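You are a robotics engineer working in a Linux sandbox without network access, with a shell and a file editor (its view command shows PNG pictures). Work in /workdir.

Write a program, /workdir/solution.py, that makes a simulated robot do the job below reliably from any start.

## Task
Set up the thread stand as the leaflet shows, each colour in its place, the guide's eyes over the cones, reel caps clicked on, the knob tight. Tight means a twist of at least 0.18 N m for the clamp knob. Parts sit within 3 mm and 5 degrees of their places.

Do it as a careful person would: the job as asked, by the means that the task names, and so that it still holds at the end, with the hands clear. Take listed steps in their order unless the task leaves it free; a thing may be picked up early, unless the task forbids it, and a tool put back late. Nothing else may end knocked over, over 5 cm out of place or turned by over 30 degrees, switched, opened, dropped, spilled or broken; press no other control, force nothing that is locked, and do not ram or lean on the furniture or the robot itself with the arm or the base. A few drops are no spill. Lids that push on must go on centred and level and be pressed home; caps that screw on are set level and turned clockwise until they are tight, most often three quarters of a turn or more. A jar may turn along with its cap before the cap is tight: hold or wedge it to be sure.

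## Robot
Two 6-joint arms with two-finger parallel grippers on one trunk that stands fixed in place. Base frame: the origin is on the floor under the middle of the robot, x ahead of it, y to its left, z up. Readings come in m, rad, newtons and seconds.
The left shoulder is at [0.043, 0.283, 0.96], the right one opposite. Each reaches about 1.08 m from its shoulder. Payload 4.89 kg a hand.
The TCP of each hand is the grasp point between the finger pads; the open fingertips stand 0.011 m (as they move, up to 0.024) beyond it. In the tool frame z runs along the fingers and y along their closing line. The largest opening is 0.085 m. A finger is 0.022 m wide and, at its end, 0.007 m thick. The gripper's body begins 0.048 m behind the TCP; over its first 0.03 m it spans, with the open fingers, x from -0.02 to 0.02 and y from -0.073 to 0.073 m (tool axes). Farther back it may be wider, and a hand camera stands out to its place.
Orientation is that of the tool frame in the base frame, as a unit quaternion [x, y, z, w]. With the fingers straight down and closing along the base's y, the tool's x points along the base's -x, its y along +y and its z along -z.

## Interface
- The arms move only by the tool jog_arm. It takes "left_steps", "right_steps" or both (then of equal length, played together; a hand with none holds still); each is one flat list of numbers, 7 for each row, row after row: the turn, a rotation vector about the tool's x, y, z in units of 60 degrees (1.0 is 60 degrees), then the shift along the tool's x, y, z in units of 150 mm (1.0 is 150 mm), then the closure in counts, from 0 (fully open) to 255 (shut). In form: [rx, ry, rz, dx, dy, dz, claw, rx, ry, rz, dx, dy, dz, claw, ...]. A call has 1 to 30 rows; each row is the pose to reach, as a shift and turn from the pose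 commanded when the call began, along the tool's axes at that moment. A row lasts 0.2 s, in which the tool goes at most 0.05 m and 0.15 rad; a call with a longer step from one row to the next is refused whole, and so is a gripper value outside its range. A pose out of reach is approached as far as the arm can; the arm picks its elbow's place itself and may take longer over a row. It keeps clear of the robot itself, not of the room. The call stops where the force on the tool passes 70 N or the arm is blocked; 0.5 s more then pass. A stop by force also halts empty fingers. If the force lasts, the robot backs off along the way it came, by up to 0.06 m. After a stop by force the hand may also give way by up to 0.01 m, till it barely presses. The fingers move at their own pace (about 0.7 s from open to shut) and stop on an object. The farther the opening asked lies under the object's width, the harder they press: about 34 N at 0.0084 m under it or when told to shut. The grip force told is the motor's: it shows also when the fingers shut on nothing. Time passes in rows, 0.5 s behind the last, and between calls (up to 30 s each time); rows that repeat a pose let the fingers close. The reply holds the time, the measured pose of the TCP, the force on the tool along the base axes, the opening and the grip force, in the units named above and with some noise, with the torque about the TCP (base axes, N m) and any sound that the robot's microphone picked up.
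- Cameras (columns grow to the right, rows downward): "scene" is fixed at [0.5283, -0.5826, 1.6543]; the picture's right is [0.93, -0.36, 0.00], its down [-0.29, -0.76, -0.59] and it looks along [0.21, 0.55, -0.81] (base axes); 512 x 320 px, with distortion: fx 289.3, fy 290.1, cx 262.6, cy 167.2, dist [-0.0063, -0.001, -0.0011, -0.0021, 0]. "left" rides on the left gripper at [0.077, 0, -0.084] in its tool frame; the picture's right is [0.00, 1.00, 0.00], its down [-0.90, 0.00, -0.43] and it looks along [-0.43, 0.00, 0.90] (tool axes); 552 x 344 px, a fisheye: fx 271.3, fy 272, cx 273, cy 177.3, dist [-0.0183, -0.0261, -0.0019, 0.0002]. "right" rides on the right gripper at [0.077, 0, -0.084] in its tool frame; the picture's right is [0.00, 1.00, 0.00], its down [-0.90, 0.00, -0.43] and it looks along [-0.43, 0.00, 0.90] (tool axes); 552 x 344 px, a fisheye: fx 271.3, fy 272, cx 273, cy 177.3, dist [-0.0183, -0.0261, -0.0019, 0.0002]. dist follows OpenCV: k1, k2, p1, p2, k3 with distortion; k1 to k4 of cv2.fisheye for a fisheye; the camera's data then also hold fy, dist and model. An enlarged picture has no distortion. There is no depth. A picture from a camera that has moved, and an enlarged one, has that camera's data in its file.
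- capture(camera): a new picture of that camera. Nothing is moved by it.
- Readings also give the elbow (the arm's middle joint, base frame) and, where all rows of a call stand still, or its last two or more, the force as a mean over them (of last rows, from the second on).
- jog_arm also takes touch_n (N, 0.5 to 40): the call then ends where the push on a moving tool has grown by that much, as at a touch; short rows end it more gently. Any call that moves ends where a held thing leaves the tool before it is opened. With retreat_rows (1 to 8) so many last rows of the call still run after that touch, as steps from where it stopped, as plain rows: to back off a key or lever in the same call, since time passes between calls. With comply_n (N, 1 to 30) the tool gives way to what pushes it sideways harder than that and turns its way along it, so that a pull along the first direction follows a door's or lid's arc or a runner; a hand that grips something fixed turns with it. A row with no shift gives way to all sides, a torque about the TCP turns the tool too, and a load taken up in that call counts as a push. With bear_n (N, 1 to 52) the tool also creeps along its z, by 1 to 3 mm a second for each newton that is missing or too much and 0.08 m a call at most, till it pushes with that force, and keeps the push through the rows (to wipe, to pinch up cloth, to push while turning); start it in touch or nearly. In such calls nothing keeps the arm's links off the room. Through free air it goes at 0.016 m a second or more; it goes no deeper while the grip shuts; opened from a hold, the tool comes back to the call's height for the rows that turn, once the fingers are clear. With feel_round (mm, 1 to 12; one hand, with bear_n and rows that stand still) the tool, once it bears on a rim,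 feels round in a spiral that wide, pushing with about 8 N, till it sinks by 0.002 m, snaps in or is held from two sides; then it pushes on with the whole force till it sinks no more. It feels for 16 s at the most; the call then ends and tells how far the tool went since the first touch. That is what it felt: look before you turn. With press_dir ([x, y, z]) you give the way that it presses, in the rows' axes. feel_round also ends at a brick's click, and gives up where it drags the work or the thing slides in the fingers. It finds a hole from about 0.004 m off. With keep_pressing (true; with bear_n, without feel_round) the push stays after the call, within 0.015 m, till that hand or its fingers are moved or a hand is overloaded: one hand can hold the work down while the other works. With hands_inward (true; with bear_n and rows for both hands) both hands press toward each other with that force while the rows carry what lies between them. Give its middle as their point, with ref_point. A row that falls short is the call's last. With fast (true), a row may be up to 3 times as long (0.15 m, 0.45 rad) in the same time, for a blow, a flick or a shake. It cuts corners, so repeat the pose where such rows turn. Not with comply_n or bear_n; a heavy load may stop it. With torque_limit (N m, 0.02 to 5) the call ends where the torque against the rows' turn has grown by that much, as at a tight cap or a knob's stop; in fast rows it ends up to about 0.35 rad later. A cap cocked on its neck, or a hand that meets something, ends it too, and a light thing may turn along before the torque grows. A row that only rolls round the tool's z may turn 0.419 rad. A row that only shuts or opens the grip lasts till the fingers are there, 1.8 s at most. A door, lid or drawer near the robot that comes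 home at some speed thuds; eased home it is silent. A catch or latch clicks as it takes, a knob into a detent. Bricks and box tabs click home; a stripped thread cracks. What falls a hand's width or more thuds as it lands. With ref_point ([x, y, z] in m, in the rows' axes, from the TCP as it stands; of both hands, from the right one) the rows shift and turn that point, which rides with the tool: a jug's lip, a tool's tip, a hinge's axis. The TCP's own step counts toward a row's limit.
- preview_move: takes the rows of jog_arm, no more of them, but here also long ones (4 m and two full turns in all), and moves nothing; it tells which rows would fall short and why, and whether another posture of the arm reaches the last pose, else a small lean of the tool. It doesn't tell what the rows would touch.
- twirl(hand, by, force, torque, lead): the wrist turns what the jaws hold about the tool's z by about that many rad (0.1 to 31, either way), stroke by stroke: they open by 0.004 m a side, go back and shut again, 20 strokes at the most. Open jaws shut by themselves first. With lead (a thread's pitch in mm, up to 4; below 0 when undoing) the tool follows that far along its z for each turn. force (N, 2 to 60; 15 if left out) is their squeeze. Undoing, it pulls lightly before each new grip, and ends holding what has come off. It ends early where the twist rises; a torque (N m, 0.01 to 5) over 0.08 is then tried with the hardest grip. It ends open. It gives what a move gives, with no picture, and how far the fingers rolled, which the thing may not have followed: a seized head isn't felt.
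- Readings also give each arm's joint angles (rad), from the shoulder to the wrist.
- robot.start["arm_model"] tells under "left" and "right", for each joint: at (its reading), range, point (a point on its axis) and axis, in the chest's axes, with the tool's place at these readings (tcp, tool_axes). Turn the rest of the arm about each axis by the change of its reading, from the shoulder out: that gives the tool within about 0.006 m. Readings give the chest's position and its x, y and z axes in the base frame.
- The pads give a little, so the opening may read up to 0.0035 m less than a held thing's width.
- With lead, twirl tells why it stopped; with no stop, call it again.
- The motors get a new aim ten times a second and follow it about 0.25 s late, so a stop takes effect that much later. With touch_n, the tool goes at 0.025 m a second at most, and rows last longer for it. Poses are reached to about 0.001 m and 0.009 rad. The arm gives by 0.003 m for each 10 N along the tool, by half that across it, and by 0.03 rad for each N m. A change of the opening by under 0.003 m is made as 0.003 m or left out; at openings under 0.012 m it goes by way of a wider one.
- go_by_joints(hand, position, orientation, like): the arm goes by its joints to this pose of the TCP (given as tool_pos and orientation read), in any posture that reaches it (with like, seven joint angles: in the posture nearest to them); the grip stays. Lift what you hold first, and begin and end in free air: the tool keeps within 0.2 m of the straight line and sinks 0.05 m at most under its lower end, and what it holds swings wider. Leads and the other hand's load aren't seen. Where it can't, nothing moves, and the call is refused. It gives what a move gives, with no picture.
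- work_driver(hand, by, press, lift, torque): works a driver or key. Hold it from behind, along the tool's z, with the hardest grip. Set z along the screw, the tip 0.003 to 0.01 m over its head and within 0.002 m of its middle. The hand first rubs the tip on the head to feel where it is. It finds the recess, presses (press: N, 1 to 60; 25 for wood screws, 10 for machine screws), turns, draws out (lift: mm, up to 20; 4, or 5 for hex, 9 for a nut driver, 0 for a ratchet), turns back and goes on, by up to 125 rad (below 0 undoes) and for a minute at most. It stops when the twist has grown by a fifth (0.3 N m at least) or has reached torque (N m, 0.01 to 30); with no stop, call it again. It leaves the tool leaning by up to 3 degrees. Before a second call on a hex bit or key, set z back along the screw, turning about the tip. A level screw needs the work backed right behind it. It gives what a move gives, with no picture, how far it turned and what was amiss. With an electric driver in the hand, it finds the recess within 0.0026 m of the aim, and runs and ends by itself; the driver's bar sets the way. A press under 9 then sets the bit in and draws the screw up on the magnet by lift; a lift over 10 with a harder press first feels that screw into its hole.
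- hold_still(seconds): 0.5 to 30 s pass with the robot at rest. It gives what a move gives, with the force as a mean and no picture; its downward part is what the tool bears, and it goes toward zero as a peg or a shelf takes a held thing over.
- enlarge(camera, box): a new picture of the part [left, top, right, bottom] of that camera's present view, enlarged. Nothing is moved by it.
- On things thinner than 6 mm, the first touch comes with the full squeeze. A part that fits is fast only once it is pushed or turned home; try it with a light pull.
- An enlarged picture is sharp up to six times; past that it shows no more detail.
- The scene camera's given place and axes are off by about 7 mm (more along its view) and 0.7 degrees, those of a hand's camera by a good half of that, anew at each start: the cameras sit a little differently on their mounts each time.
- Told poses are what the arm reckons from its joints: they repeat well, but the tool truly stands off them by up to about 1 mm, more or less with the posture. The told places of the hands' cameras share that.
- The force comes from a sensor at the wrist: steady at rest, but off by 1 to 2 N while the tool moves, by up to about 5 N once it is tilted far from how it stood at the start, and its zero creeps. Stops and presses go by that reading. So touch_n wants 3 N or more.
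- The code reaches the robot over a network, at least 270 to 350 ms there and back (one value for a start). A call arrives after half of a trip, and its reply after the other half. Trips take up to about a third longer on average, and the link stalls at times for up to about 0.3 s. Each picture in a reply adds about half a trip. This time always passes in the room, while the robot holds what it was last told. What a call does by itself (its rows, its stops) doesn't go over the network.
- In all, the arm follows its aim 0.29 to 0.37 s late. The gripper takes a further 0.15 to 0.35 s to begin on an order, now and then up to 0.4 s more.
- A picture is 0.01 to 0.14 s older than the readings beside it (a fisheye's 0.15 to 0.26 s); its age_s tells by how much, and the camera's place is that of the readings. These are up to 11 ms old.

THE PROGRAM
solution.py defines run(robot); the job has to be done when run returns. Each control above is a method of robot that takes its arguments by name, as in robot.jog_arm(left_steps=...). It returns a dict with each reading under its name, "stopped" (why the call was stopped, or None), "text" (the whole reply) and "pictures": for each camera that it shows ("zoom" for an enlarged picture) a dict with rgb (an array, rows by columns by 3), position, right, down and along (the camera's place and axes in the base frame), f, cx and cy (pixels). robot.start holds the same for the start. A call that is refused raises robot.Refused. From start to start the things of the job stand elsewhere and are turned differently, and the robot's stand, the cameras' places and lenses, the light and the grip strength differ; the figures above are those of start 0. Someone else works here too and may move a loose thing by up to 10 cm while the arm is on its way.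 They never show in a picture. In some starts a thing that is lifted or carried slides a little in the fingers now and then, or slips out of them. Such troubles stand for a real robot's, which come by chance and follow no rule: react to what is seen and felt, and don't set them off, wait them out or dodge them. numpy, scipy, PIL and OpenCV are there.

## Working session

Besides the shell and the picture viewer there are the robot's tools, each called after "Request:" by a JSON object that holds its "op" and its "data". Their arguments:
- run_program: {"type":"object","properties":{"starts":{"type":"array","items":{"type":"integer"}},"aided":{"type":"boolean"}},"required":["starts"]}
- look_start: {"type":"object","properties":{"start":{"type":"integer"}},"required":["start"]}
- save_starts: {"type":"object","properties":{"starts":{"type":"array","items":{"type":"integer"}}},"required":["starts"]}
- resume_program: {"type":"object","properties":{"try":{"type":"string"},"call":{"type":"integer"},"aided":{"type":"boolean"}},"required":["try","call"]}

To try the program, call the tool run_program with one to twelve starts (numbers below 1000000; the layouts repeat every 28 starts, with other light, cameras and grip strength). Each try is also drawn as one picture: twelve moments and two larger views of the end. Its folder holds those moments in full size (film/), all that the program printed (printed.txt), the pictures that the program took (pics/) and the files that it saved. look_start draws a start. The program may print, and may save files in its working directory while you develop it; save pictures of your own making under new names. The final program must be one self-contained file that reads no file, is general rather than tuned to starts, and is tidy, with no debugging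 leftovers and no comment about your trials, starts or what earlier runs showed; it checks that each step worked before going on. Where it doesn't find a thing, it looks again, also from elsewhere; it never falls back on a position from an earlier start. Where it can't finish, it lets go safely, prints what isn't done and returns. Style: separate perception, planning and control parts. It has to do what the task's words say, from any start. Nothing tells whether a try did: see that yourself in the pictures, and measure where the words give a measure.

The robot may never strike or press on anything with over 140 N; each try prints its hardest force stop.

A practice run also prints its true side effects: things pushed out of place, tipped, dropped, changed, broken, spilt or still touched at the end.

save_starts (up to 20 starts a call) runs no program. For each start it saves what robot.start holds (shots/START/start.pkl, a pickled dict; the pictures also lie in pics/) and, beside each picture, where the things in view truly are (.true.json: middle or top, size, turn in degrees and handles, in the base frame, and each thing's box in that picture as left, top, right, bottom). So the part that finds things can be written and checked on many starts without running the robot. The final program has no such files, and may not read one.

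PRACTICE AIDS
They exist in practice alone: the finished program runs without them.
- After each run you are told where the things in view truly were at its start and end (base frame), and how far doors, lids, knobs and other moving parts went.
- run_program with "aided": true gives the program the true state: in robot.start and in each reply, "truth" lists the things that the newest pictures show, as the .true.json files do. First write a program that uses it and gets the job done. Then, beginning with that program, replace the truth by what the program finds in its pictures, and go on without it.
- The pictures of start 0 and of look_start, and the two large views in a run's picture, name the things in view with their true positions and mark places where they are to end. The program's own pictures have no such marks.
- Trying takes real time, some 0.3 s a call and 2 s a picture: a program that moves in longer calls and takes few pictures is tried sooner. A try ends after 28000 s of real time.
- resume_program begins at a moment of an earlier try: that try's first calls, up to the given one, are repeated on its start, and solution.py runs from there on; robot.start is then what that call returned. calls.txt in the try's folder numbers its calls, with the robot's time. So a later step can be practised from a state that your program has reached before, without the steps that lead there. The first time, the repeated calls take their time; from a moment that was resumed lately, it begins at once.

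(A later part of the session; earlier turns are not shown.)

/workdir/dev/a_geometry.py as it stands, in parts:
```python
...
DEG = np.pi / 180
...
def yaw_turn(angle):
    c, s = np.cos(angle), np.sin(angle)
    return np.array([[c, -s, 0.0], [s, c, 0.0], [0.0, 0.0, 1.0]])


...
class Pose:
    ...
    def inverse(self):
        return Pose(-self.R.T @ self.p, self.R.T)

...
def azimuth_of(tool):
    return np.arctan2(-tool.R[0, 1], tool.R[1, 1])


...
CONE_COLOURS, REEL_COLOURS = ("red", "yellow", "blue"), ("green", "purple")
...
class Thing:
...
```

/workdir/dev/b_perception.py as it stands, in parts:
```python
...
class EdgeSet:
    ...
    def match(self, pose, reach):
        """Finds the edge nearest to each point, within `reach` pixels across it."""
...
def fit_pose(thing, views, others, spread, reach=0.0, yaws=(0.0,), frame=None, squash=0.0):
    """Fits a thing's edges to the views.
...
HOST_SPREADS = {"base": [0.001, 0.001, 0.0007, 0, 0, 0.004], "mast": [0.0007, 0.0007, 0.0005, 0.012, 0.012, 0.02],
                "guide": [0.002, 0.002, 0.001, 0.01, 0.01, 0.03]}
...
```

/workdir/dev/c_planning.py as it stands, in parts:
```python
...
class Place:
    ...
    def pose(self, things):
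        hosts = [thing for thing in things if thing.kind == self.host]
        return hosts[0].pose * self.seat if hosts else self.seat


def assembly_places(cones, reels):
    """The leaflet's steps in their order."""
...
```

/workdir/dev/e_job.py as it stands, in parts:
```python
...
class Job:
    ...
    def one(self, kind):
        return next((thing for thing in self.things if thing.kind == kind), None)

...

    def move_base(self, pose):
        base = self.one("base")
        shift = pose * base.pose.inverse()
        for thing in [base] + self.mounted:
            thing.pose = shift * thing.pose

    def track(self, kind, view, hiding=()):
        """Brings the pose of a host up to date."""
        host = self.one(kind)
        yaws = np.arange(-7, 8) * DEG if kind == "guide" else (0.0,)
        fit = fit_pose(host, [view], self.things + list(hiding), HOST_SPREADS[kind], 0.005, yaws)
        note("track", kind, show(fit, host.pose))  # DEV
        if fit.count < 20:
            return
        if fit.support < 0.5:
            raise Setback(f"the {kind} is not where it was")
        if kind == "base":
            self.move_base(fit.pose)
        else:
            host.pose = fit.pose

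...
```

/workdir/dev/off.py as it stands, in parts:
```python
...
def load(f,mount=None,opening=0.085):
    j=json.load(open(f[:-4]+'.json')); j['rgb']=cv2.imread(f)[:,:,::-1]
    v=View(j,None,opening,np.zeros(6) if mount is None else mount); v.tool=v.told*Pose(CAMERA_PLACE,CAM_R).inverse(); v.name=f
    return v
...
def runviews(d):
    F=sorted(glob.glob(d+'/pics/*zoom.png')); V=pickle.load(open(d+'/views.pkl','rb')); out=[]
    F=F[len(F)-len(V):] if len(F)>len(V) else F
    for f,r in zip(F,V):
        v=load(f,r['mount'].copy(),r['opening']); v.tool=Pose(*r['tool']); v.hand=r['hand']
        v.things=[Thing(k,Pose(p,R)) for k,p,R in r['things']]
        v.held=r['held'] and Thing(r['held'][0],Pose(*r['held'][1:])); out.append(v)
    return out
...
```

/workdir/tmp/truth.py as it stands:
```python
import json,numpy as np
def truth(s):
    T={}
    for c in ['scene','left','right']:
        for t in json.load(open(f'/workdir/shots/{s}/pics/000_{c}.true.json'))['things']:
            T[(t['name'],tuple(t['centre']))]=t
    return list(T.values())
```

Request:
{"op": "run_program", "data": {"starts": [61,66,70,73,80,96]}}

```text
start 61: the program ran to its end; ended at 1004 s after 438 calls; force stops 0; side effects: none; picture: runs/019_start61/film.png
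truly, at the start (base frame, m): thread stand base middle [0.804, 0.018, 0.782], turned -92.0 degrees; cone holder middle [0.621, 0.332, 0.765], turned 111.0 degrees; cone holder middle [0.758, 0.473, 0.765], turned -175.0 degrees; cone holder middle [0.953, 0.368, 0.765], turned -78.0 degrees; red overlock cone middle [0.806, 0.234, 0.796], turned 59.0 degrees; yellow overlock cone middle [0.715, 0.231, 0.796], turned -80.0 degrees; blue overlock cone middle [0.954, 0.165, 0.796], turned -45.0 degrees; green cotton reel middle [0.971, -0.397, 0.767], turned 173.0 degrees; purple cotton reel middle [0.745, -0.46, 0.767], turned 72.0 degrees; pin cushion middle [0.799, -0.38, 0.758], turned 14.0 degrees; guide mast middle [0.831, -0.263, 0.849], turned -92.0 degrees; thread guide middle [0.625, -0.055, 0.747], turned -89.0 degrees; reel cap middle [0.888, -0.184, 0.748], turned 82.0 degrees; reel cap middle [0.748, -0.234, 0.748], turned -47.0 degrees; clamp knob middle [0.615, -0.483, 0.752], turned -45.0 degrees; mast block middle [0.831, -0.263, 0.756], turned -92.0 degrees
truly, at the end (base frame, m): thread stand base middle [0.804, 0.019, 0.782], turned -92.0 degrees; cone holder middle [0.812, 0.018, 0.779], turned -31.0 degrees; cone holder middle [0.815, 0.108, 0.779], turned 153.0 degrees; cone holder middle [0.808, -0.072, 0.779], turned -110.0 degrees; red overlock cone middle [0.815, 0.108, 0.814], turned 47.0 degrees; yellow overlock cone middle [0.812, 0.019, 0.814], turned -92.0 degrees; blue overlock cone middle [0.809, -0.071, 0.814], turned -57.0 degrees; green cotton reel middle [0.756, 0.12, 0.781], turned 151.0 degrees; purple cotton reel middle [0.753, 0.066, 0.781], turned 80.0 degrees; pin cushion middle [0.75, -0.065, 0.772], turned 22.0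 degrees; guide mast middle [0.862, 0.016, 0.857], turned -93.0 degrees; thread guide middle [0.838, 0.018, 0.941], turned -93.0 degrees; reel cap middle [0.754, 0.066, 0.817], turned 50.0 degrees; reel cap middle [0.756, 0.12, 0.817], turned -59.0 degrees; clamp knob middle [0.862, 0.016, 0.96], turned -12.0 degrees
knob: the guide is not where it was
knob: the base is not where it was
knob: the guide is not where it was
knob: there is no way to turn the knob
knob: there is no way to turn the knob
knob: there is no way to turn the knob
knob: there is no way to turn the knob
Stopped: the knob could not be fitted. Not done: straighten the guide.

start 66: the program ran to its end; ended at 1476 s after 746 calls; force stops 0; side effects: none; picture: runs/019_start66/film.png
truly, at the start (base frame, m): thread stand base middle [0.786, -0.003, 0.782], turned -91.0 degrees; cone holder middle [0.721, 0.247, 0.765], turned -100.0 degrees; cone holder middle [0.869, 0.403, 0.765], turned 16.0 degrees; cone holder middle [0.636, 0.164, 0.765], turned -92.0 degrees; red overlock cone middle [0.64, 0.314, 0.796], turned -5.0 degrees; yellow overlock cone middle [0.844, 0.227, 0.796], turned 41.0 degrees; blue overlock cone middle [0.778, 0.468, 0.796], turned 47.0 degrees; green cotton reel middle [0.999, -0.423, 0.767], turned 1.0 degrees; purple cotton reel middle [0.646, -0.2, 0.767], turned -126.0 degrees; pin cushion middle [0.692, -0.354, 0.758], turned 116.0 degrees; guide mast middle [0.937, -0.227, 0.849], turned -106.0 degrees; thread guide middle [0.628, -0.033, 0.747], turned -94.0 degrees; reel cap middle [0.815, -0.326, 0.748], turned 158.0 degrees; reel cap middle [0.839, -0.233, 0.748], turned -5.0 degrees; clamp knob middle [0.943, -0.017, 0.752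], turned -4.0 degrees
truly, at the end (base frame, m): thread stand base middle [0.785, -0.004, 0.782], turned -91.0 degrees; cone holder middle [0.791, -0.094, 0.779], turned -126.0 degrees; cone holder middle [0.795, 0.086, 0.779], turned 1.0 degrees; cone holder middle [0.793, -0.004, 0.779], turned 138.0 degrees; red overlock cone middle [0.795, 0.086, 0.814], turned -15.0 degrees; yellow overlock cone middle [0.793, -0.004, 0.814], turned 29.0 degrees; blue overlock cone middle [0.791, -0.094, 0.814], turned 16.0 degrees; green cotton reel middle [0.735, 0.097, 0.781], turned -10.0 degrees; purple cotton reel middle [0.734, 0.042, 0.781], turned -87.0 degrees; pin cushion middle [0.733, -0.087, 0.772], turned 124.0 degrees; guide mast middle [0.843, -0.004, 0.857], turned -93.0 degrees; thread guide middle [0.819, -0.004, 0.941], turned -92.0 degrees; reel cap middle [0.735, 0.097, 0.817], turned 151.0 degrees; reel cap middle [0.734, 0.042, 0.817], turned -17.0 degrees; clamp knob middle [0.843, -0.004, 0.96], turned -28.0 degrees
red cone: the red cone is not where it was
The thread stand is set up.

start 70: the program ran to its end; ended at 1075 s after 442 calls; force stops 0; side effects: none; picture: runs/019_start70/film.png
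truly, at the start (base frame, m): thread stand base middle [0.805, 0.159, 0.782], turned -94.0 degrees; cone holder middle [1.034, 0.464, 0.765], turned 118.0 degrees; cone holder middle [0.635, 0.378, 0.765], turned 29.0 degrees; cone holder middle [0.933, 0.363, 0.765], turned 107.0 degrees; red overlock cone middle [0.708, 0.583, 0.796], turned -7.0 degrees; yellow overlock cone middle [0.841, 0.44, 0.796], turned 69.0 degrees; blue overlock cone middle [0.616, 0.288, 0.796], turned 2.0 degrees; green cotton reel middle [0.754, -0.32, 0.767], turned 92.0 degrees; purple cotton reel middle [0.873, -0.036, 0.767], turned 63.0 degrees; pin cushion middle [0.625, -0.124, 0.758], turned 23.0 degrees; guide mast middle [0.76, -0.172, 0.849], turned -61.0 degrees; thread guide middle [0.648, 0.118, 0.747], turned -80.0 degrees; reel cap middle [0.617, -0.319, 0.748], turned -37.0 degrees; reel cap middle [0.769, -0.078, 0.748], turned 39.0 degrees; clamp knob middle [0.879, -0.105, 0.752], turned -39.0 degrees; mast block middle [0.76, -0.172, 0.756], turned -61.0 degrees
truly, at the end (base frame, m): thread stand base middle [0.873, 0.155, 0.782], turned -118.0 degrees; cone holder middle [0.838, 0.072, 0.779], turned 80.0 degrees; cone holder middle [0.88, 0.151, 0.779], turned -149.0 degrees; cone holder middle [0.922, 0.231, 0.779], turned 59.0 degrees; red overlock cone middle [0.921, 0.231, 0.814], turned -63.0 degrees; yellow overlock cone middle [0.88, 0.152, 0.814], turned 21.0 degrees; blue overlock cone middle [0.837, 0.073, 0.814], turned -36.0 degrees; green cotton reel middle [0.874, 0.268, 0.781], turned 102.0 degrees; purple cotton reel middle [0.849, 0.219, 0.781], turned 65.0 degrees; pin cushion middle [0.789, 0.103, 0.772], turned 16.0 degrees; guide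 mast middle [0.924, 0.128, 0.857], turned -118.0 degrees; thread guide middle [0.904, 0.14, 0.941], turned -119.0 degrees; reel cap middle [0.848, 0.219, 0.817], turned -35.0 degrees; reel cap middle [0.874, 0.268, 0.817], turned 50.0 degrees; clamp knob middle [0.924, 0.128, 0.96], turned -78.0 degrees
holder: the holder is not where it was
knob: the knob is not down on the guide
knob: the guide is not where it was
knob: the base is not where it was
knob: the base is not where it was
knob: there is no way to turn the knob
knob: there is no way to turn the knob
knob: there is no way to turn the knob
Stopped: the knob could not be fitted. Not done: straighten the guide.

start 73: the program ran to its end; ended at 886 s after 386 calls; force stops 0; side effects: none; picture: runs/019_start73/film.png
truly, at the start (base frame, m): thread stand base middle [0.805, 0.003, 0.782], turned -93.0 degrees; cone holder middle [0.751, 0.211, 0.765], turned -41.0 degrees; cone holder middle [0.955, 0.413, 0.765], turned 86.0 degrees; cone holder middle [0.645, 0.338, 0.765], turned -44.0 degrees; red overlock cone middle [0.873, 0.258, 0.796], turned -126.0 degrees; yellow overlock cone middle [0.811, 0.42, 0.796], turned 63.0 degrees; blue overlock cone middle [0.941, 0.117, 0.796], turned 167.0 degrees; green cotton reel middle [0.609, -0.272, 0.767], turned -172.0 degrees; purple cotton reel middle [0.613, -0.114, 0.767], turned 144.0 degrees; pin cushion middle [0.785, -0.187, 0.758], turned -71.0 degrees; guide mast middle [0.899, -0.197, 0.849], turned -89.0 degrees; thread guide middle [0.626, 0.035, 0.747], turned -75.0 degrees; reel cap middle [0.931, -0.406, 0.748], turned 10.0 degrees; reel cap middle [0.817, -0.341, 0.748], turned -147.0 degrees; clamp knob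 middle [0.669, -0.452, 0.752], turned 29.0 degrees; mast block middle [0.899, -0.197, 0.756], turned -89.0 degrees
truly, at the end (base frame, m): thread stand base middle [0.804, 0.002, 0.782], turned -93.0 degrees; cone holder middle [0.817, 0.092, 0.779], turned -44.0 degrees; cone holder middle [0.808, -0.088, 0.779], turned 53.0 degrees; cone holder middle [0.812, 0.002, 0.779], turned 163.0 degrees; red overlock cone middle [0.817, 0.092, 0.814], turned -139.0 degrees; yellow overlock cone middle [0.812, 0.002, 0.814], turned 40.0 degrees; blue overlock cone middle [0.807, -0.088, 0.814], turned 153.0 degrees; green cotton reel middle [0.758, 0.105, 0.781], turned -165.0 degrees; purple cotton reel middle [0.755, 0.051, 0.781], turned 171.0 degrees; pin cushion middle [0.751, -0.08, 0.772], turned -124.0 degrees; guide mast middle [0.862, 0.0, 0.857], turned -93.0 degrees; thread guide middle [0.839, 0.001, 0.941], turned -93.0 degrees; reel cap middle [0.757, 0.105, 0.817], turned 6.0 degrees; reel cap middle [0.755, 0.05, 0.817], turned -160.0 degrees; clamp knob middle [0.862, 0.0, 0.96], turned 53.0 degrees
The thread stand is set up.

start 80: the program ran to its end; ended at 936 s after 404 calls; force stops 0; side effects: none; picture: runs/019_start80/film.png
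truly, at the start (base frame, m): thread stand base middle [0.798, -0.035, 0.782], turned -90.0 degrees; cone holder middle [0.94, -0.077, 0.765], turned -110.0 degrees; cone holder middle [0.888, 0.188, 0.765], turned 61.0 degrees; cone holder middle [0.858, 0.359, 0.765], turned 122.0 degrees; red overlock cone middle [0.64, 0.171, 0.796], turned 25.0 degrees; yellow overlock cone middle [0.93, 0.063, 0.796], turned -97.0 degrees; blue overlock cone middle [0.792, 0.174, 0.796], turned -129.0 degrees; green cotton reel middle [0.959, -0.295, 0.767], turned -119.0 degrees; purple cotton reel middle [0.881, -0.495, 0.767], turned -157.0 degrees; pin cushion middle [0.696, -0.334, 0.758], turned 54.0 degrees; guide mast middle [0.866, -0.249, 0.849], turned -105.0 degrees; thread guide middle [0.636, -0.098, 0.747], turned -93.0 degrees; reel cap middle [0.854, -0.334, 0.748], turned 153.0 degrees; reel cap middle [0.621, -0.301, 0.748], turned 146.0 degrees; clamp knob middle [0.695, -0.399, 0.752], turned 23.0 degrees
truly, at the end (base frame, m): thread stand base middle [0.798, -0.035, 0.782], turned -90.0 degrees; cone holder middle [0.806, -0.126, 0.779], turned -116.0 degrees; cone holder middle [0.806, 0.054, 0.779], turned 52.0 degrees; cone holder middle [0.806, -0.036, 0.779], turned -19.0 degrees; red overlock cone middle [0.806, 0.055, 0.814], turned 15.0 degrees; yellow overlock cone middle [0.806, -0.036, 0.814], turned -94.0 degrees; blue overlock cone middle [0.806, -0.126, 0.814], turned -165.0 degrees; green cotton reel middle [0.746, 0.064, 0.781], turned -159.0 degrees; purple cotton reel middle [0.746, 0.009, 0.781], turned -135.0 degrees; pin cushion middle [0.748, -0.12, 0.772], turned 98.0 degrees; guide mast middle [0.856, -0.035, 0.857],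 turned -91.0 degrees; thread guide middle [0.832, -0.034, 0.941], turned -90.0 degrees; reel cap middle [0.746, 0.01, 0.817], turned 83.0 degrees; reel cap middle [0.746, 0.065, 0.817], turned 135.0 degrees; clamp knob middle [0.856, -0.035, 0.96], turned 45.0 degrees
yellow cone: the left arm was stopped: stopped in row 6 (left hand): the held thing left the tool; the commanded pose is now the measured one
blue cone: the left arm was stopped: stopped in row 4 (left hand): the held thing left the tool; the commanded pose is now the measured one
The thread stand is set up.

start 96: the program ran to its end; ended at 949 s after 383 calls; force stops 0; side effects: none; picture: runs/019_start96/film.png
truly, at the start (base frame, m): thread stand base middle [0.792, 0.005, 0.782], turned 89.0 degrees; cone holder middle [0.928, 0.23, 0.765], turned -96.0 degrees; cone holder middle [0.848, 0.413, 0.765], turned -117.0 degrees; cone holder middle [0.632, 0.326, 0.765], turned -127.0 degrees; red overlock cone middle [0.951, 0.02, 0.796], turned -119.0 degrees; yellow overlock cone middle [0.96, 0.326, 0.796], turned 63.0 degrees; blue overlock cone middle [0.785, 0.296, 0.796], turned -151.0 degrees; green cotton reel middle [0.868, -0.326, 0.767], turned -20.0 degrees; purple cotton reel middle [0.688, -0.207, 0.767], turned -106.0 degrees; pin cushion middle [0.961, -0.139, 0.758], turned 102.0 degrees; guide mast middle [0.835, -0.207, 0.849], turned -99.0 degrees; thread guide middle [0.633, 0.019, 0.747], turned 83.0 degrees; reel cap middle [0.933, -0.244, 0.748], turned -45.0 degrees; reel cap middle [0.807, -0.472, 0.748], turned -137.0 degrees; clamp knob middle [0.737, -0.397, 0.752], turned -72.0 degrees; mast block middle [0.835, -0.207, 0.756],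 turned -99.0 degrees
truly, at the end (base frame, m): thread stand base middle [0.791, 0.005, 0.782], turned 88.0 degrees; cone holder middle [0.786, 0.095, 0.779], turned -118.0 degrees; cone holder middle [0.781, -0.084, 0.779], turned -149.0 degrees; cone holder middle [0.783, 0.005, 0.779], turned -78.0 degrees; red overlock cone middle [0.782, -0.085, 0.814], turned -130.0 degrees; yellow overlock cone middle [0.783, 0.005, 0.814], turned -79.0 degrees; blue overlock cone middle [0.786, 0.095, 0.814], turned -163.0 degrees; green cotton reel middle [0.841, -0.096, 0.781], turned -51.0 degrees; purple cotton reel middle [0.842, -0.041, 0.781], turned -117.0 degrees; pin cushion middle [0.843, 0.089, 0.772], turned -20.0 degrees; guide mast middle [0.733, 0.007, 0.857], turned -91.0 degrees; thread guide middle [0.757, 0.007, 0.941], turned 88.0 degrees; reel cap middle [0.842, -0.041, 0.817], turned -127.0 degrees; reel cap middle [0.84, -0.096, 0.817], turned -140.0 degrees; clamp knob middle [0.733, 0.007, 0.96], turned -66.0 degrees
holder: the holder is not where it was
The thread stand is set up.
```

```bash
cd /workdir; for s in 61 66 70 73 80 96; do echo "== $s"; grep "SAY\|SETBACK" runs/019_start$s/log.txt | cut -c5-130 | grep -v "tries 0 h -\?[01]\.[0-9]>" ; done
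```

```text
== 61
calibrated 0.91 [0.804  0.0194 0.7403] -92.2 [-6.5  0.2  5.9  1.4  9.6  6.6] [-0.1 -1.2  9.7  0.3  3.3 -2.4]
green reel r10 tries 1 h 0.7>0.7 | sup 0.99 [ 0.2 -0.1  1. ] tilt 0.3 yaw -0.0
purple reel r0 tries 5 h 0.5>0.5 | sup 0.97 [-0.4 -0.4  0.3] tilt 0.7 yaw -0.0
cap r5 tries 0 h 8.8>0.4 | sup 0.95 [-0.8 -0.4  1.1] tilt 0.3 yaw -0.0
cap r0 tries 0 h 9.4>0.2 | sup 0.91 [ 0.3 -0.5  0.6] tilt 0.6 yaw -0.0
guide r25 tries 0 h 13.9>12.3 | sup 0.99 [ 0.8 -0.2 -0.4] tilt 0.4 yaw -0.0
knob r15 tries 0 h 6.7>6.7 | sup 0.83 [-0.5 -0.3  6. ] tilt 0.3 yaw -0.0
tight after 6.09 turns
knob height 0.5, guide askew -1.6
ACK the guide is not where it was
   looked round: base 0.59 missing []
ACK the base is not where it was
   looked round: base 0.60 missing []
ACK the guide is not where it was
   looked round: base 0.60 missing []
ACK there is no way to turn the knob
   looked round: base 0.60 missing []
ACK there is no way to turn the knob
   looked round: base 0.59 missing []
ACK there is no way to turn the knob
   looked round: base 0.60 missing []
ACK there is no way to turn the knob
== 66
calibrated 0.93 [ 0.7852 -0.0045  0.7405] -91.6 [ 2.6 -6.5  9.7  0.2 -3.5  1.7] [ -0.3  -2.4   5.  -10.6   0.2   3.1]
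ACK the red cone is not where it was
   examined red cone sup 0.99 [0.608  0.2567 0.7404] tilt 0
   looked round: base 0.92 missing []
cap r0 tries 0 h 8.8>0.2 | sup 0.93 [-0.5  0.3  0.9] tilt 0.2 yaw 0.0
guide r15 tries 0 h 13.7>10.9 | sup 0.97 [ 1.3 -0.2 -0.3] tilt 0.2 yaw -0.1
knob r35 tries 0 h 6.6>6.6 | sup 0.77 [-0.2  0.5  5.2] tilt 1.2 yaw -0.0
tight after 6.06 turns
knob height 1.1, guide askew -1.2
== 70
calibrated 0.91 [0.8042 0.1598 0.7395] -93.9 [ -1.4   1.6  -4.2  -1.    3.6 -11.3] [-1.9 -5.8  9.3 -2.2 -0.3 -9.3]
ACK the holder is not where it was
   examined holder sup 0.23 [ 1.1379 -0.5371  0.7676] tilt 111
   examined holder sup 0.89 [0.6775 0.335  0.7401] tilt 0
   looked round: base 0.92 missing []
holder l20 tries 5 h 1.4>1.4 | sup 0.86 [ 0.9  0.1 -1.1] tilt 0.3 yaw -0.0
green reel l30 tries 4 h 1.0>1.0 | sup 0.98 [0.  0.3 0. ] tilt 0.3 yaw 0.0
cap l10 tries 0 h 2.1>0.6 | sup 0.94 [-0.7 -0.   1. ] tilt 0.3 yaw 0.0
knob l30 tries 0 h 7.1>7.1 | sup 0.82 [0.9 1.2 5.5] tilt 1.0 yaw 0.0
tight after 6.06 turns
knob height 4.1, guide askew -3.4
ACK the knob is not down on the guide
   looked round: base 0.62 missing []
ACK the guide is not where it was
   looked round: base 0.62 missing []
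ACK the base is not where it was
   looked round: base 0.61 missing []
ACK the base is not where it was
   looked round: base 0.61 missing []
ACK there is no way to turn the knob
   looked round: base 0.60 missing []
ACK there is no way to turn the knob
   looked round: base 0.62 missing []
ACK there is no way to turn the knob
== 73
calibrated 0.90 [0.8047 0.0037 0.7399] -93.0 [-4.4 -4.7 -2.4 -1.8  2.1  0.2] [-0.2 -5.8  4.6 -1.7  2.5 -5.2]
survey again: ['green reel'] ['red', 'yellow', 'blue'] ['green', 'purple']
holder l-5 tries 1 h 1.5>1.5 | sup 0.80 [0.5 0.2 0. ] tilt 1.4 yaw 0.0
green reel l5 tries 1 h 0.9>0.9 | sup 0.97 [ 0.3 -0.4  1. ] tilt 0.7 yaw 0.0
guide r20 tries 0 h 13.6>11.5 | sup 0.98 [ 1.7 -0.  -0.4] tilt 0.3 yaw 0.1
knob r15 tries 0 h 6.3>6.3 | sup 0.84 [1.6 0.  4.6] tilt 0.6 yaw 0.0
tight after 6.08 turns
knob height 1.2, guide askew -1.8
knob height 2.9, guide askew -0.1
== 80
calibrated 0.87 [ 0.7988 -0.0383  0.7399] -90.2 [ 2.5 -2.1  1.1  3.7 -3.8 -1.2] [ 2.1 -0.5  4.8  1.8 -3.4  1.6]
holder r15 tries 0 h 20.2>-0.6 | sup 0.90 [ 0.7 -0.4 -0.5] tilt 0.2 yaw 0.0
ACK the left arm was stopped: stopped in row 6 (left hand): the held thing left the tool; the commanded pose is now the measur
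   examined yellow cone sup 0.93 [0.9346 0.0717 0.7404] tilt 0
   looked round: base 0.87 missing []
ACK the left arm was stopped: stopped in row 4 (left hand): the held thing left the tool; the commanded pose is now the measur
   examined blue cone sup 0.87 [0.7936 0.1755 0.7406] tilt 0
   looked round: base 0.87 missing []
cap r0 tries 0 h 8.9>0.1 | sup 0.91 [-0.9 -0.1  0.5] tilt 0.4 yaw -0.0
knob r10 tries 0 h 6.7>6.7 | sup 0.82 [ 0.  -0.1  5.7] tilt 0.4 yaw -0.0
tight after 6.08 turns
knob height -0.9, guide askew -0.9
== 96
calibrated 0.95 [0.7914 0.0053 0.7394] 88.5 [-1.3 -1.5 -3.3  1.   7.5  0.4] [ 0.9  1.2  1.1 -2.5  1.  -7.1]
ACK the holder is not where it was
   examined holder sup 0.00 [1.282 0.476 0.74 ] tilt 0
   examined holder sup 0.91 [0.6426 0.2314 0.7395] tilt 0
   looked round: base 0.89 missing []
cushion l10 tries 5 h 1.6>1.6 | sup 0.90 [-1.1  0.4  3.3] tilt 1.9 yaw 0.0
knob r0 tries 0 h 4.8>4.8 | sup 0.90 [-0.  -0.6  5.4] tilt 0.1 yaw 0.0
tight after 6.05 turns
knob height 0.9, guide askew -3.0
knob height 3.4, guide askew -0.1
```

```bash
cd /workdir && grep -n "tight after" -A26 runs/019_start61/log.txt | cut -c1-200; grep -n "looked round" -B22 runs/019_start61/log.txt | sed -n 1,30p | cut -c1-100
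```

```text
546:SAY tight after 6.09 turns
547-  jog left 1 {}  t 820.8 p [0.8574 0.0152 0.9851] off [ 0.4557  0.3242 -0.2789] F [ 0.7 -1.1 -0.6] M [0.14 0.05 0.11] open 0.0444 []
548-  jog left 4 {}  t 822.6 p [0.8572 0.0149 1.0249] off [ 0.2557  0.0242 -0.4789] F [ 0.6 -0.9 -0.8] M [0.13 0.02 0.09] open 0.0444 []
549-  jog left 6 {}  t 825.0 p [0.8574 0.0144 1.0249] off [ 0.1377  0.1865 -0.581 ] F [ 0.6 -0.5 -0.8] M [0.08 0.04 0.07] open 0.0444 []
550-  view 61 t 825.0
551-track base sup 0.87 n 61 shift [-0.3 -0.3 -1.9] turn [ 0.   0.  -0.1]
552-track guide sup 0.64 n 96 shift [-2.4 -2.2 -1.6] turn [-0.   0.5 -1.4]
553-knob sup 0.77 n 73 shift [-0.2  1.7  0.5] turn [-0.7 -0.3  0. ]
554-SAY knob height 0.5, guide askew -1.6
555-  jog left 2 {}  t 827.0 p [0.8568 0.0119 1.0124] off [ 0.3422 -0.0455  0.2082] F [ 0.4 -1.  -0.5] M [0.13 0.01 0.11] open 0.0444 []
556-  jog left 6 {'touch_n': 4.5}  t 829.1 p [0.8564 0.0121 0.9865] off [-0.0578  0.1545  0.3082] F [ 0.2 -1.  -0.3] M [ 0.13 -0.01  0.1 ] open 0.0444 []
557-  jog left 3 {}  t 830.7 p [0.8564 0.0121 0.9865] off [-0.0578  0.1545  0.3082] F [ 0.3 -0.8 -0.2] M [0.09 0.01 0.1 ] open 0.0444 []
558-  jog left 1 {}  t 832.5 p [0.8563 0.0121 0.9867] off [-0.1578  0.1545  0.5082] F [ 0.5 -1.  -0.2] M [ 0.09 -0.06  0.1 ] open 0.0281 []
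559-wrench left 1.6 met -0.002 az 30.0
560-  jog left 3 {}  t 834.1 p [0.8564 0.012  0.9867] off [-0.1637  0.2319  0.5082] F [ 0.6 -1.1 -0.4] M [0.12 0.1  0.12] open 0.0281 []
561-wrench left 0.0 met -0.023 az 31.6
562-  jog left 1 {}  t 835.6 p [0.8564 0.012  0.9867] off [-0.1637  0.2319  0.5082] F [ 0.8 -1.3 -0.5] M [0.17 0.06 0.13] open 0.0444 []
563-  jog left 2 {}  t 837.0 p [0.8557 0.0117 1.0261] off [-0.7578 -0.2455 -0.0918] F [ 0.7 -1.2 -0.4] M [0.16 0.05 0.11] open 0.0444 []
564-  view 62 t 837.0
565-track base sup 0.68 n 63 shift [-3.   1.3 -0.2] turn [0.  0.  0.1]
566-track guide sup 0.26 n 92 shift [-0.5  5.1 -0.1] turn [ 0.2 -0.2  1.8]
567-SETBACK the guide is not where it was
568-  jog left 5 {}  t 839.6 p [0.8566 0.0118 1.0661] off [0.9 0.1 0. ] F [ 1.  -1.  -0.8] M [0.15 0.06 0.11] open 0.0444 []
569-  jog left 12 {}  t 843.8 p [0.6555 0.1391 1.1876] off [ 0.4658 -0.9     0.4769] F [ 1.3 -0.4 -0.5] M [0.07 0.15 0.03] open 0.0849 []
570-  view 63 t 843.8
571-  jog left 12 {}  t 847.8 p [0.6547 0.4191 1.1886] off [-0.3342 -0.9     1.4769] F [ 0.5 -0.9 -0.2] M [0.13 0.05 0.05] open 0.0849 []
572-  view 64 t 847.8
573-  jog left 12 {}  t 851.6 p [0.4196 0.4989 1.1208] off [-0.4 -1.1  0.8] F [ 1.2 -0.7 -0.3] M [ 0
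574-  jog right 16 {}  t 856.9 p [ 0.655  -0.1404  1.1883] off [-0.0342 -0.4     1.1769] F [ 0.4  0.
575-  view 65 t 856.9
576-  jog right 12 {}  t 860.7 p [ 0.6551 -0.4203  1.187 ] off [ 0.0658 -0.3    -0.1231] F [ 0.3  0.
577-  view 66 t 860.7
578-    base [0.805  0.0202 0.7391] -92
579-    leaflet [ 1.0449 -0.0208  0.7458] -97
580-    block [ 0.8287 -0.2589  0.7387] -0
581-    mast [0.8849 0.0192 0.756 ] -92
582-    holder [0.8209 0.1349 0.7559] -92
583-    holder [0.816  0.0197 0.7559] -92
584-    holder [ 0.8112 -0.0954  0.7559] -92
585-    red cone [0.8209 0.1349 0.7607] -92
586-    yellow cone [0.816  0.0197 0.7607] -92
587-    blue cone [ 0.8112 -0.0954  0.7607] -92
588-    green reel [0.7384 0.1509 0.7559] -92
589-    purple reel [0.7354 0.0805 0.7559] -92
590-    cap [0.7384 0.1509 0.8219] -92
591-    cap [0.7354 0.0805 0.8219] -92
592-    cushion [ 0.7312 -0.0859  0.7559] -92
593-    guide [0.8819 0.0138 0.9665] -94
594-    knob [0.882  0.0147 0.9833] -0
595:SAY    looked round: base 0.59 missing []
--
606-  jog left 12 {}  t 886.2 p [0.419  0.4987 1.1214] off [-1.  -1.3  1.4] F [ 0.6 -0.4 -0.1] M [ 0
607-  jog right 16 {}  t 890.4 p [ 0.655  -0.1401  1.1877] off [-0.0342 -0.1     0.5769] F [ 0.4  0.
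608-  view 70 t 890.4
609-  jog right 12 {}  t 894.3 p [ 0.6553 -0.4203  1.1873] off [ 0.2658 -0.3     0.1769] F [ 0.4  0.
610-  view 71 t 894.3
611-    base [0.8044 0.0203 0.74  ] -93
```

```bash
cd /workdir && grep -n "^stroke" runs/019_start66/log.txt | awk '{print $2,$3}' | sort | uniq -c; for s in 61 70 73 80 96; do grep "^stroke" runs/019_start$s/log.txt | awk '{print $2}' | sort -n | uniq -c | tr '\n' ' '; echo; done; grep -n "track base\|    base " runs/019_start70/log.txt | cut -c1-110 | tail -22
```

```text
      2 102 True
      1 108 True
      1 115 True
      1 116 True
     21 20 False
      1 48 True
      1 58 True
      1 6 True
      1 66 True
      1 71 True
      2 73 True
      1 74 True
      1 75 True
      1 79 True
      1 81 True
      1 83 True
      2 85 True
      1 87 True
      1 89 True
      1 90 True
      1 103      19 110 
      1 82      14 150 
      1 99      19 110 
      1 6       1 20       1 85      16 130 
      1 77      14 150 
317:track base sup 0.88 n 96 shift [-0.4 -0.1  0.2] turn [ 0.   0.  -0.1]
333:track base sup 0.97 n 117 shift [-0.3  0.5  0. ] turn [0. 0. 0.]
340:track base sup 0.92 n 119 shift [ 0.3 -0.1 -0.2] turn [0. 0. 0.]
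356:track base sup 0.96 n 93 shift [-0.1 -0.2 -0.3] turn [ 0.  0. -0.]
364:track base sup 0.92 n 94 shift [-0.6  0.1 -0.1] turn [0.  0.  0.1]
380:track base sup 0.96 n 108 shift [0.2 0.4 0.4] turn [0. 0. 0.]
388:track base sup 1.00 n 103 shift [-0.6 -0.1 -0.1] turn [0.  0.  0.1]
404:track base sup 0.86 n 57 shift [ 0.2 -0.5  0. ] turn [ 0.  0. -0.]
411:track base sup 0.98 n 58 shift [ 0.1 -0.2 -0.1] turn [0. 0. 0.]
434:track base sup 0.97 n 74 shift [-0.6  1.3  0.1] turn [0.  0.  0.1]
457:track base sup 0.89 n 37 shift [ 0.8 -1.  -0.1] turn [0. 0. 0.]
461:track base sup 0.95 n 82 shift [ 0.1  2.2 -0.3] turn [0. 0. 0.]
590:track base sup 0.93 n 82 shift [ 0.3  0.6 -1.3] turn [0.  0.  0.1]
605:    base [0.8042 0.1606 0.7394] -94
626:track base sup 0.61 n 65 shift [ 5.3 -1.6  0.6] turn [ 0.   0.  -0.1]
639:    base [0.8039 0.1605 0.7398] -93
660:track base sup 0.13 n 73 shift [ 5.3 -2.  -0.2] turn [0. 0. 0.]
672:    base [0.8137 0.1644 0.7396] -96
693:track base sup 0.06 n 56 shift [ 1.  -2.5  0.3] turn [0. 0. 0.]
705:    base [0.8732 0.1569 0.7397] -114
734:    base [0.873  0.157  0.7397] -109
763:    base [0.8731 0.157  0.7397] -96
```

```bash
cd /workdir && python - <<'E'
import pickle,numpy as np
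for s in (61,66,70,73,96):
    V=pickle.load(open(f'runs/019_start{s}/views.pkl','rb'))
    e=[max([abs(np.linalg.det(R)**(1/3)-1) for k,p,R in v['things']] or [0]) for v in V]
    print(s,len(V),' '.join('%d:%.0e'%(i,x) for i,x in enumerate(e) if x>2e-4 and (i==0 or x>1.5*e[i-1])))
E
sed -n 618,662p runs/019_start70/log.txt | grep -v "^    [a-z]" | cut -c1-190; grep -n "^stroke" -B6 runs/019_start66/log.txt | sed -n 1,8p | cut -c1-330; grep -n "^wrench" runs/019_start66/log.txt | sed -n 1,11p | tr '\n' ';'
```

```text
61 89 52:5e-04 56:2e-03 60:5e-03 61:1e-02 62:4e-02 63:1e-01 67:3e-01 72:7e-01 77:2e+00 81:6e+00 85:6e+01
66 67 61:6e-04 65:2e-03 66:5e-03
70 98 65:5e-04 69:1e-03 70:4e-03 71:1e-02 75:3e-02 76:8e-02 80:2e-01 85:3e-01 90:8e-01 94:2e+00
73 67 64:2e-04 65:7e-04 66:2e-03
96 73 66:3e-04 70:8e-04 71:2e-03 72:7e-03
SAY    looked round: base 0.62 missing []
  jog right 12 {}  t 923.9 p [ 0.42   -0.5004  1.1204] off [ 0.  -0.4  0.4] F [0.1 0.  1.5] M [ 0.   -0.01 -0.02] open 0.0851 []
  jog left 19 {}  t 929.2 p [0.8628 0.1528 1.0168] off [-0.2437  0.2676 -0.9614] F [-0.1  1.3 -0.4] M [-0.16 -0.05  0.  ] open 0.0445 []
  view 75 t 929.2
track base sup 0.61 n 65 shift [ 5.3 -1.6  0.6] turn [ 0.   0.  -0.1]
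track guide sup 0.27 n 90 shift [ 2.5  5.7 -0.4] turn [-0.2 -0.1 -6.7]
SETBACK the guide is not where it was
  jog left 5 {}  t 932.0 p [0.8629 0.1527 1.0569] off [ 0.1 -0.1  0.1] F [-0.5  0.8 -0.5] M [-0.09 -0.1  -0.01] open 0.0445 []
  jog left 13 {}  t 936.2 p [0.6556 0.1395 1.1873] off [ 0.5658 -0.5     0.1769] F [0.5 0.4 0.8] M [-0.06  0.07 -0.01] open 0.0851 []
  view 76 t 936.2
  jog left 12 {}  t 940.3 p [0.6552 0.4199 1.1873] off [ 0.1658 -0.1     0.1769] F [0.2 0.5 0.1] M [-0.07  0.   -0.01] open 0.0851 []
  view 77 t 940.3
  jog left 12 {}  t 944.4 p [0.4201 0.4994 1.1207] off [ 0.1 -0.6  0.7] F [-0.1  0.4  1. ] M [-0.05 -0.04 -0.02] open 0.0851 []
  jog right 16 {}  t 948.6 p [ 0.6552 -0.1401  1.187 ] off [ 0.1658 -0.1    -0.1231] F [1.2 0.2 0.7] M [ 0.    0.13 -0.01] open 0.0851 []
  view 78 t 948.6
  jog right 12 {}  t 952.7 p [ 0.6555 -0.4204  1.187 ] off [ 0.4658 -0.4    -0.1231] F [1.2 0.2 0.1] M [ 0.01  0.13 -0.01] open 0.0851 []
  view 79 t 952.7
SAY    looked round: base 0.62 missing []
  jog right 12 {}  t 958.5 p [ 0.4208 -0.5003  1.1207] off [ 0.8 -0.3  0.7] F [ 0.4 -0.9  0.7] M [ 0.15  0.   -0.02] open 0.0851 []
  jog left 20 {}  t 964.8 p [0.8853 0.1495 0.9778] off [-0.4699 -0.4761  1.1784] F [-1.2  1.4  3.5] M [-0.21  0.03 -0.01] open 0.0475 []
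  view 80 t 964.8
track base sup 0.13 n 73 shift [ 5.3 -2.  -0.2] turn [0. 0. 0.]
SETBACK the base is not where it was
  jog left 5 {} stopped in row 4 (left hand): the held thing left the tool; the commanded pose is now the measured one t 966.8 p [0.886  0.15   1.0009] off [  0.7   0.5 -16.9] F [-0.1  1.1 -
420-track guide sup 0.92 n 74 shift [-0.6 -0.9 -1.4] turn [ 0.1 -0.3  0.2]
421-knob sup 0.77 n 74 shift [0.2 0.5 5.9] turn [0.8 0.1 0. ]
422-  jog right 2 {}  t 580.4 p [ 0.8422 -0.0106  1.0113] off [ 0.3976 -0.2281  0.2299] F [-0.5  1.5 -1.7] M [-0.1  -0.08 -0.03] open 0.0445 []
423-  jog right 6 {'touch_n': 4.5}  t 582.8 p [ 0.8421 -0.0106  0.9851] off [ 0.2976 -0.2281  0.0299] F [-0.4  1.6 -1.9] M [-0.1  -0.05 -0.03] open 0.0445 []
424-  jog right 1 {}  t 585.2 p [ 0.842  -0.0105  0.9854] off [ 0.1976 -0.1281  0.3299] F [-0.3  1.2 -1.6] M [-0.06 -0.04 -0.02] open 0.0275 []
425-  jog right 17 {'torque_limit': 0.168} stopped in row 15 (right hand): the torque grew by the amount asked; the commanded pose is now the measured on t 590.6 p [ 0.8346 -0.0011  0.985 ] off [-0.8735 -1.6901 -0.0701] F [ 0.2 -0.9  0. ] M [ 0.07 -0.03  0.07] open 0.0275 []
426:stroke 102 True
--
432:wrench left 20.0 met 0.024 az 90.1;434:wrench left 18.0 met 0.013 az 88.1;436:wrench left 16.0 met 0.111 az 86.2;438:wrench left 15.2 met 0.066 az 85.6;440:wrench left 14.4 met 0.090 az 84.7;442:wrench left 13.6 met 0.076 az 83.7;444:wrench left 12.8 met 0.086 az 82.9;446:wrench left 12.0 met 0.109 az 82.5;448:wrench left 11.2 met 0.053 az 81.4;450:wrench left 10.4 met 0.031 az 80.5;452:wrench left 8.4 met 0.066 az 78.6;
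```

```bash
cd /workdir && python - <<'E'
p='dev/e_job.py'; s=open(p).read()
old=s[s.index("    def move_base"):s.index("    def track")]
new='''    def move_base(self, pose):
        base = self.one("base")
        for thing in self.mounted:
            thing.pose = pose * base.pose.inverse() * thing.pose
        base.pose = pose

'''
s=s.replace(old,new); open(p,'w').write(s)
E
grep -n "inverse()" dev/[b-e]_*.py | cut -c1-170
for s in 61 70 73 96; do echo == $s; awk '/^==/{name=$2" "$3" "$4; buf=""} /^held|^track|^enter/{buf=buf"\n   "$0} /^SAY.*tries [1-9]/{print name buf}' runs/019_start$s/log.txt | cut -c1-130; done
```

```text
dev/b_perception.py:415:        riders = [Thing(thing.kind, base.pose * former.pose.inverse() * thing.pose) for thing in mounted]
dev/b_perception.py:503:        slide = pads.inverse() * fit.pose * expected.inverse() * pads
dev/c_planning.py:174:    x, _, z = tool_in_part.inverse().p - CAMERA_PLACE
dev/c_planning.py:318:                take = station(body, part, part.pose.inverse() * tool, LIFT, points)
dev/c_planning.py:426:    tool_in_part, points = held.pose.inverse(), skin_and_shade(things)
dev/d_control.py:48:            step = self.aim.inverse() * pose
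dev/d_control.py:55:        error = asked.inverse() * self.tool
dev/e_job.py:177:            thing.pose = pose * base.pose.inverse() * thing.pose
dev/e_job.py:237:        in_hand = arm.tool.inverse() * part.pose
dev/e_job.py:261:            arm.held.pose = view.tool.inverse() * fit.pose
dev/e_job.py:268:        return Pose(seat, yaw_turn(yaw)) * arm.held.pose.inverse()
dev/e_job.py:288:                arm.held.pose = arm.tool.inverse() * slide_along_sight(arm.load.pose, arm.tool, place.rise - height)
dev/e_job.py:355:        off = seat.inverse() * fit.pose
== 61
green reel right
   held green reel sup 0.98 n 90 shift [-0.3  0.3  0.1] turn [0.2 0.2 0. ] in tool [ 0.4  0.1 -0.2]
   track base sup 0.91 n 114 shift [ 0.6  0.2 -0.8] turn [0.  0.  0.1]
   enter 0 [0. 0. 0.] height 65.3
   held green reel sup 0.98 n 88 shift [-0.  0.  0.] turn [ 0.  -0.1  0. ] in tool [ 0. -0. -0.]
   track base sup 0.95 n 114 shift [ 0.1 -0.1  0. ] turn [0. 0. 0.]
   enter 1 [0. 0. 0.] height 0.7
   track base sup 0.88 n 114 shift [ 0.1 -0.1  0.4] turn [ 0.  0. -0.]
purple reel right
   held purple reel sup 1.00 n 87 shift [-0.1  0.2  0.5] turn [ 0.1  0.1 -0. ] in tool [ 0.1  0.2 -0.5]
   track base sup 0.96 n 109 shift [-0.8  0.7  0.3] turn [ 0.   0.  -0.1]
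   enter 0 [0. 0. 0.] height 64.4
   held purple reel sup 1.00 n 86 shift [-0.1 -0.1  0.1] turn [-0. -0.  0.] in tool [ 0.1 -0.1 -0.1]
   track base sup 0.99 n 109 shift [ 0.3 -0.2  0.1] turn [ 0.  0. -0.]
   enter 1 [0. 0. 0.] height 64.5
   enter 2 [1.6 0.  0. ] height 65.3
   enter 3 [0.8 1.4 0. ] height 65.2
   enter 4 [-0.8  1.4  0. ] height 66.4
   enter 5 [-1.6  0.   0. ] height 0.5
   track base sup 0.94 n 116 shift [-0.2 -0.  -0.2] turn [ 0.  0. -0.]
== 70
holder left cost
   held holder sup 0.97 n 59 shift [-0.3 -0.1  0. ] turn [ 0.1  0.2 -0. ] in tool [ 0.3 -0.2 -0.1]
   track base sup 0.92 n 120 shift [ 0.5 -1.5 -0.1] turn [ 0.  0. -0.]
   enter 0 [0. 0. 0.] height 67.3
   held holder sup 0.97 n 55 shift [ 0.7  0.1 -0.9] turn [-0.  -0.3 -0. ] in tool [-0.4  0.3  1.1]
   track base sup 0.93 n 120 shift [ 0.1  0.1 -0.1] turn [ 0.  0. -0.]
   enter 1 [0. 0. 0.] height 69.2
   enter 2 [1.6 0.  0. ] height 69.7
   enter 3 [0.8 1.4 0. ] height 69.7
   enter 4 [-0.8  1.4  0. ] height 68.6
   enter 5 [-1.6  0.   0. ] height 1.4
   track base sup 0.92 n 134 shift [-0.   0.   0.2] turn [0.  0.  0.1]
green reel left
   held green reel sup 0.97 n 78 shift [-0.1  0.1  0. ] turn [0.1 0.3 0. ] in tool [ 0.1  0.  -0.1]
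   track base sup 0.90 n 131 shift [ 0.9 -0.2 -0.9] turn [0. 0. 0.]
   enter 0 [0. 0. 0.] height 64.8
   held green reel sup 0.98 n 79 shift [0.3 0.1 0.2] turn [0.1 0.  0. ] in tool [-0.3  0.2 -0. ]
   track base sup 0.93 n 131 shift [0.3 0.1 0.1] turn [0. 0. 0.]
   enter 1 [0. 0. 0.] height 65.3
   enter 2 [1.6 0.  0. ] height 67.1
   enter 3 [0.8 1.4 0. ] height 66.5
   enter 4 [-0.8  1.4  0. ] height 1.0
   track base sup 0.88 n 96 shift [-0.4 -0.1  0.2] turn [ 0.   0.  -0.1]
== 73
holder left cost
   held holder sup 0.95 n 50 shift [ 0.   2.3 -0.4] turn [ 0.3  0.  -0. ] in tool [ 1.4 -1.9  0.5]
   track base sup 0.88 n 136 shift [0.6 1.4 0.7] turn [0.  0.  0.1]
   enter 0 [0. 0. 0.] height 66.3
   held holder sup 0.93 n 50 shift [ 0.1 -0.2 -0.8] turn [-0.4  0.4 -0. ] in tool [-0.1  0.2  0.8]
   track base sup 0.88 n 137 shift [ 0.   0.  -0.2] turn [ 0.  0. -0.]
   enter 1 [0. 0. 0.] height 1.5
   track base sup 0.93 n 152 shift [-0.2  0.3 -0.4] turn [ 0.  0. -0.]
green reel left
   held green reel sup 0.93 n 86 shift [ 0.5 -0.   0.2] turn [ 0.2 -0.1 -0. ] in tool [-0.4  0.3 -0.1]
   track base sup 0.93 n 116 shift [ 0.2 -0.  -0.3] turn [0.  0.  0.1]
   enter 0 [0. 0. 0.] height 64.8
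   held green reel sup 0.98 n 87 shift [-0.1  0.1  0. ] turn [ 0.2  0.  -0. ] in tool [ 0.1  0.  -0. ]
   track base sup 0.94 n 117 shift [-0.2 -0.1  0. ] turn [0. 0. 0.]
   enter 1 [0. 0. 0.] height 0.9
   track base sup 0.88 n 117 shift [-0.  -0.  -0.3] turn [ 0.  0. -0.]
== 96
cushion left cost
   held cushion sup 1.00 n 44 shift [1.2 1.1 0.2] turn [0.  0.1 0. ] in tool [ 1.4 -0.7 -0.5]
   track base sup 0.93 n 67 shift [ 0.9  0.2 -0.1] turn [0.  0.  0.1]
   enter 0 [0. 0. 0.] height 6.5
   held cushion sup 1.00 n 46 shift [-0.   0.3  0.5] turn [0.  0.1 0. ] in tool [-0.  -0.2 -0.5]
   track base sup 0.95 n 66 shift [-0.1  0.1 -0. ] turn [0. 0. 0.]
   enter 1 [0. 0. 0.] height 6.8
   enter 2 [1.6 0.  0. ] height 7.6
   enter 3 [0.8 1.4 0. ] height 7.3
   enter 4 [-0.8  1.4  0. ] height 6.4
   enter 5 [-1.6  0.   0. ] height 1.6
   track base sup 0.86 n 78 shift [ 0.3 -0.2  0.3] turn [ 0.  0. -0.]
```

```bash
cd /workdir && cat > tmp/t40.py <<'E'
exec(open('/workdir/dev/off.py').read())
import collections
R=collections.defaultdict(list)
for d in sys.argv[1:]:
    V=runviews(d); L=open(d+'/log.txt').read().splitlines()
    idx=None
    for l in L:
        m=re.match(r'  view (\d+)',l)
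        if m: idx=int(m.group(1))
        m=re.match(r'(?:SAY )?(holder|\w+ cone|\w+ reel|cap|cushion) [lr]-?\d+ tries (\d+).*sup',l)
        if m:
            v=V[idx]; base=[t for t in v.things if t.kind=='base'][0]
            if abs(np.linalg.det(base.pose.R)-1)>3e-3: continue
            part=v.things[-1]
            if part.kind!=m.group(1): continue
            f=fit_pose(base,[v],v.things,HOST_SPREADS['base'],0.005); base=Thing('base',f.pose)
            place=min((p for p in assembly_places(CONE_COLOURS,REEL_COLOURS) if p.kind==part.kind),key=lambda p:np.linalg.norm(p.pose([base]).p-part.pose.p))
            seat=place.pose([base]); others=[t for t in v.things[1:-1]]+[base]
            g=fit_pose(Thing(part.kind,seat),[v],others,[0.002,0.002,0.0001,0.002,0.002,0],0.003)
            off=yaw_turn(-azimuth_of(v.tool))@(g.pose.p-seat.p)
            R[part.kind.split()[-1]].append([*(1000*off[:2]),1000*(f.pose.p[2]-.74),int(m.group(2)),azimuth_of(v.tool)/DEG])
for k,r in R.items():
    r=np.array(r); print(k,len(r),'mean',r[:,:3].mean(0).round(2),'sd',r[:,:3].std(0).round(2)); print('    with tries',r[r[:,3]>0].round(1).tolist())
E
python tmp/t40.py runs/018_* runs/019_*
```

```text
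holder 27 mean [ 0.31 -0.   -0.25] sd [0.28 0.24 0.32]
    with tries [[-0.1, 0.0, -0.0, 5.0, -13.8], [0.8, -0.0, 0.0, 1.0, -142.9]]
cone 27 mean [-0.   -0.01 -0.31] sd [0.41 0.39 0.39]
    with tries []
reel 18 mean [ 0.26  0.01 -0.25] sd [0.3  0.23 0.46]
    with tries [[0.7, -0.2, 0.0, 1.0, -32.3], [-0.5, -0.5, 0.3, 5.0, -2.2], [-0.1, 0.3, -0.4, 4.0, -14.2], [0.6, -0.2, -0.7, 1.0, -33.3]]
cap 18 mean [-0.04 -0.08 -0.29] sd [0.23 0.4  0.51]
    with tries []
cushion 9 mean [ 1.47  0.02 -0.69] sd [0.38 0.36 0.41]
    with tries [[1.7, -0.8, -0.4, 5.0, -161.8]]
```

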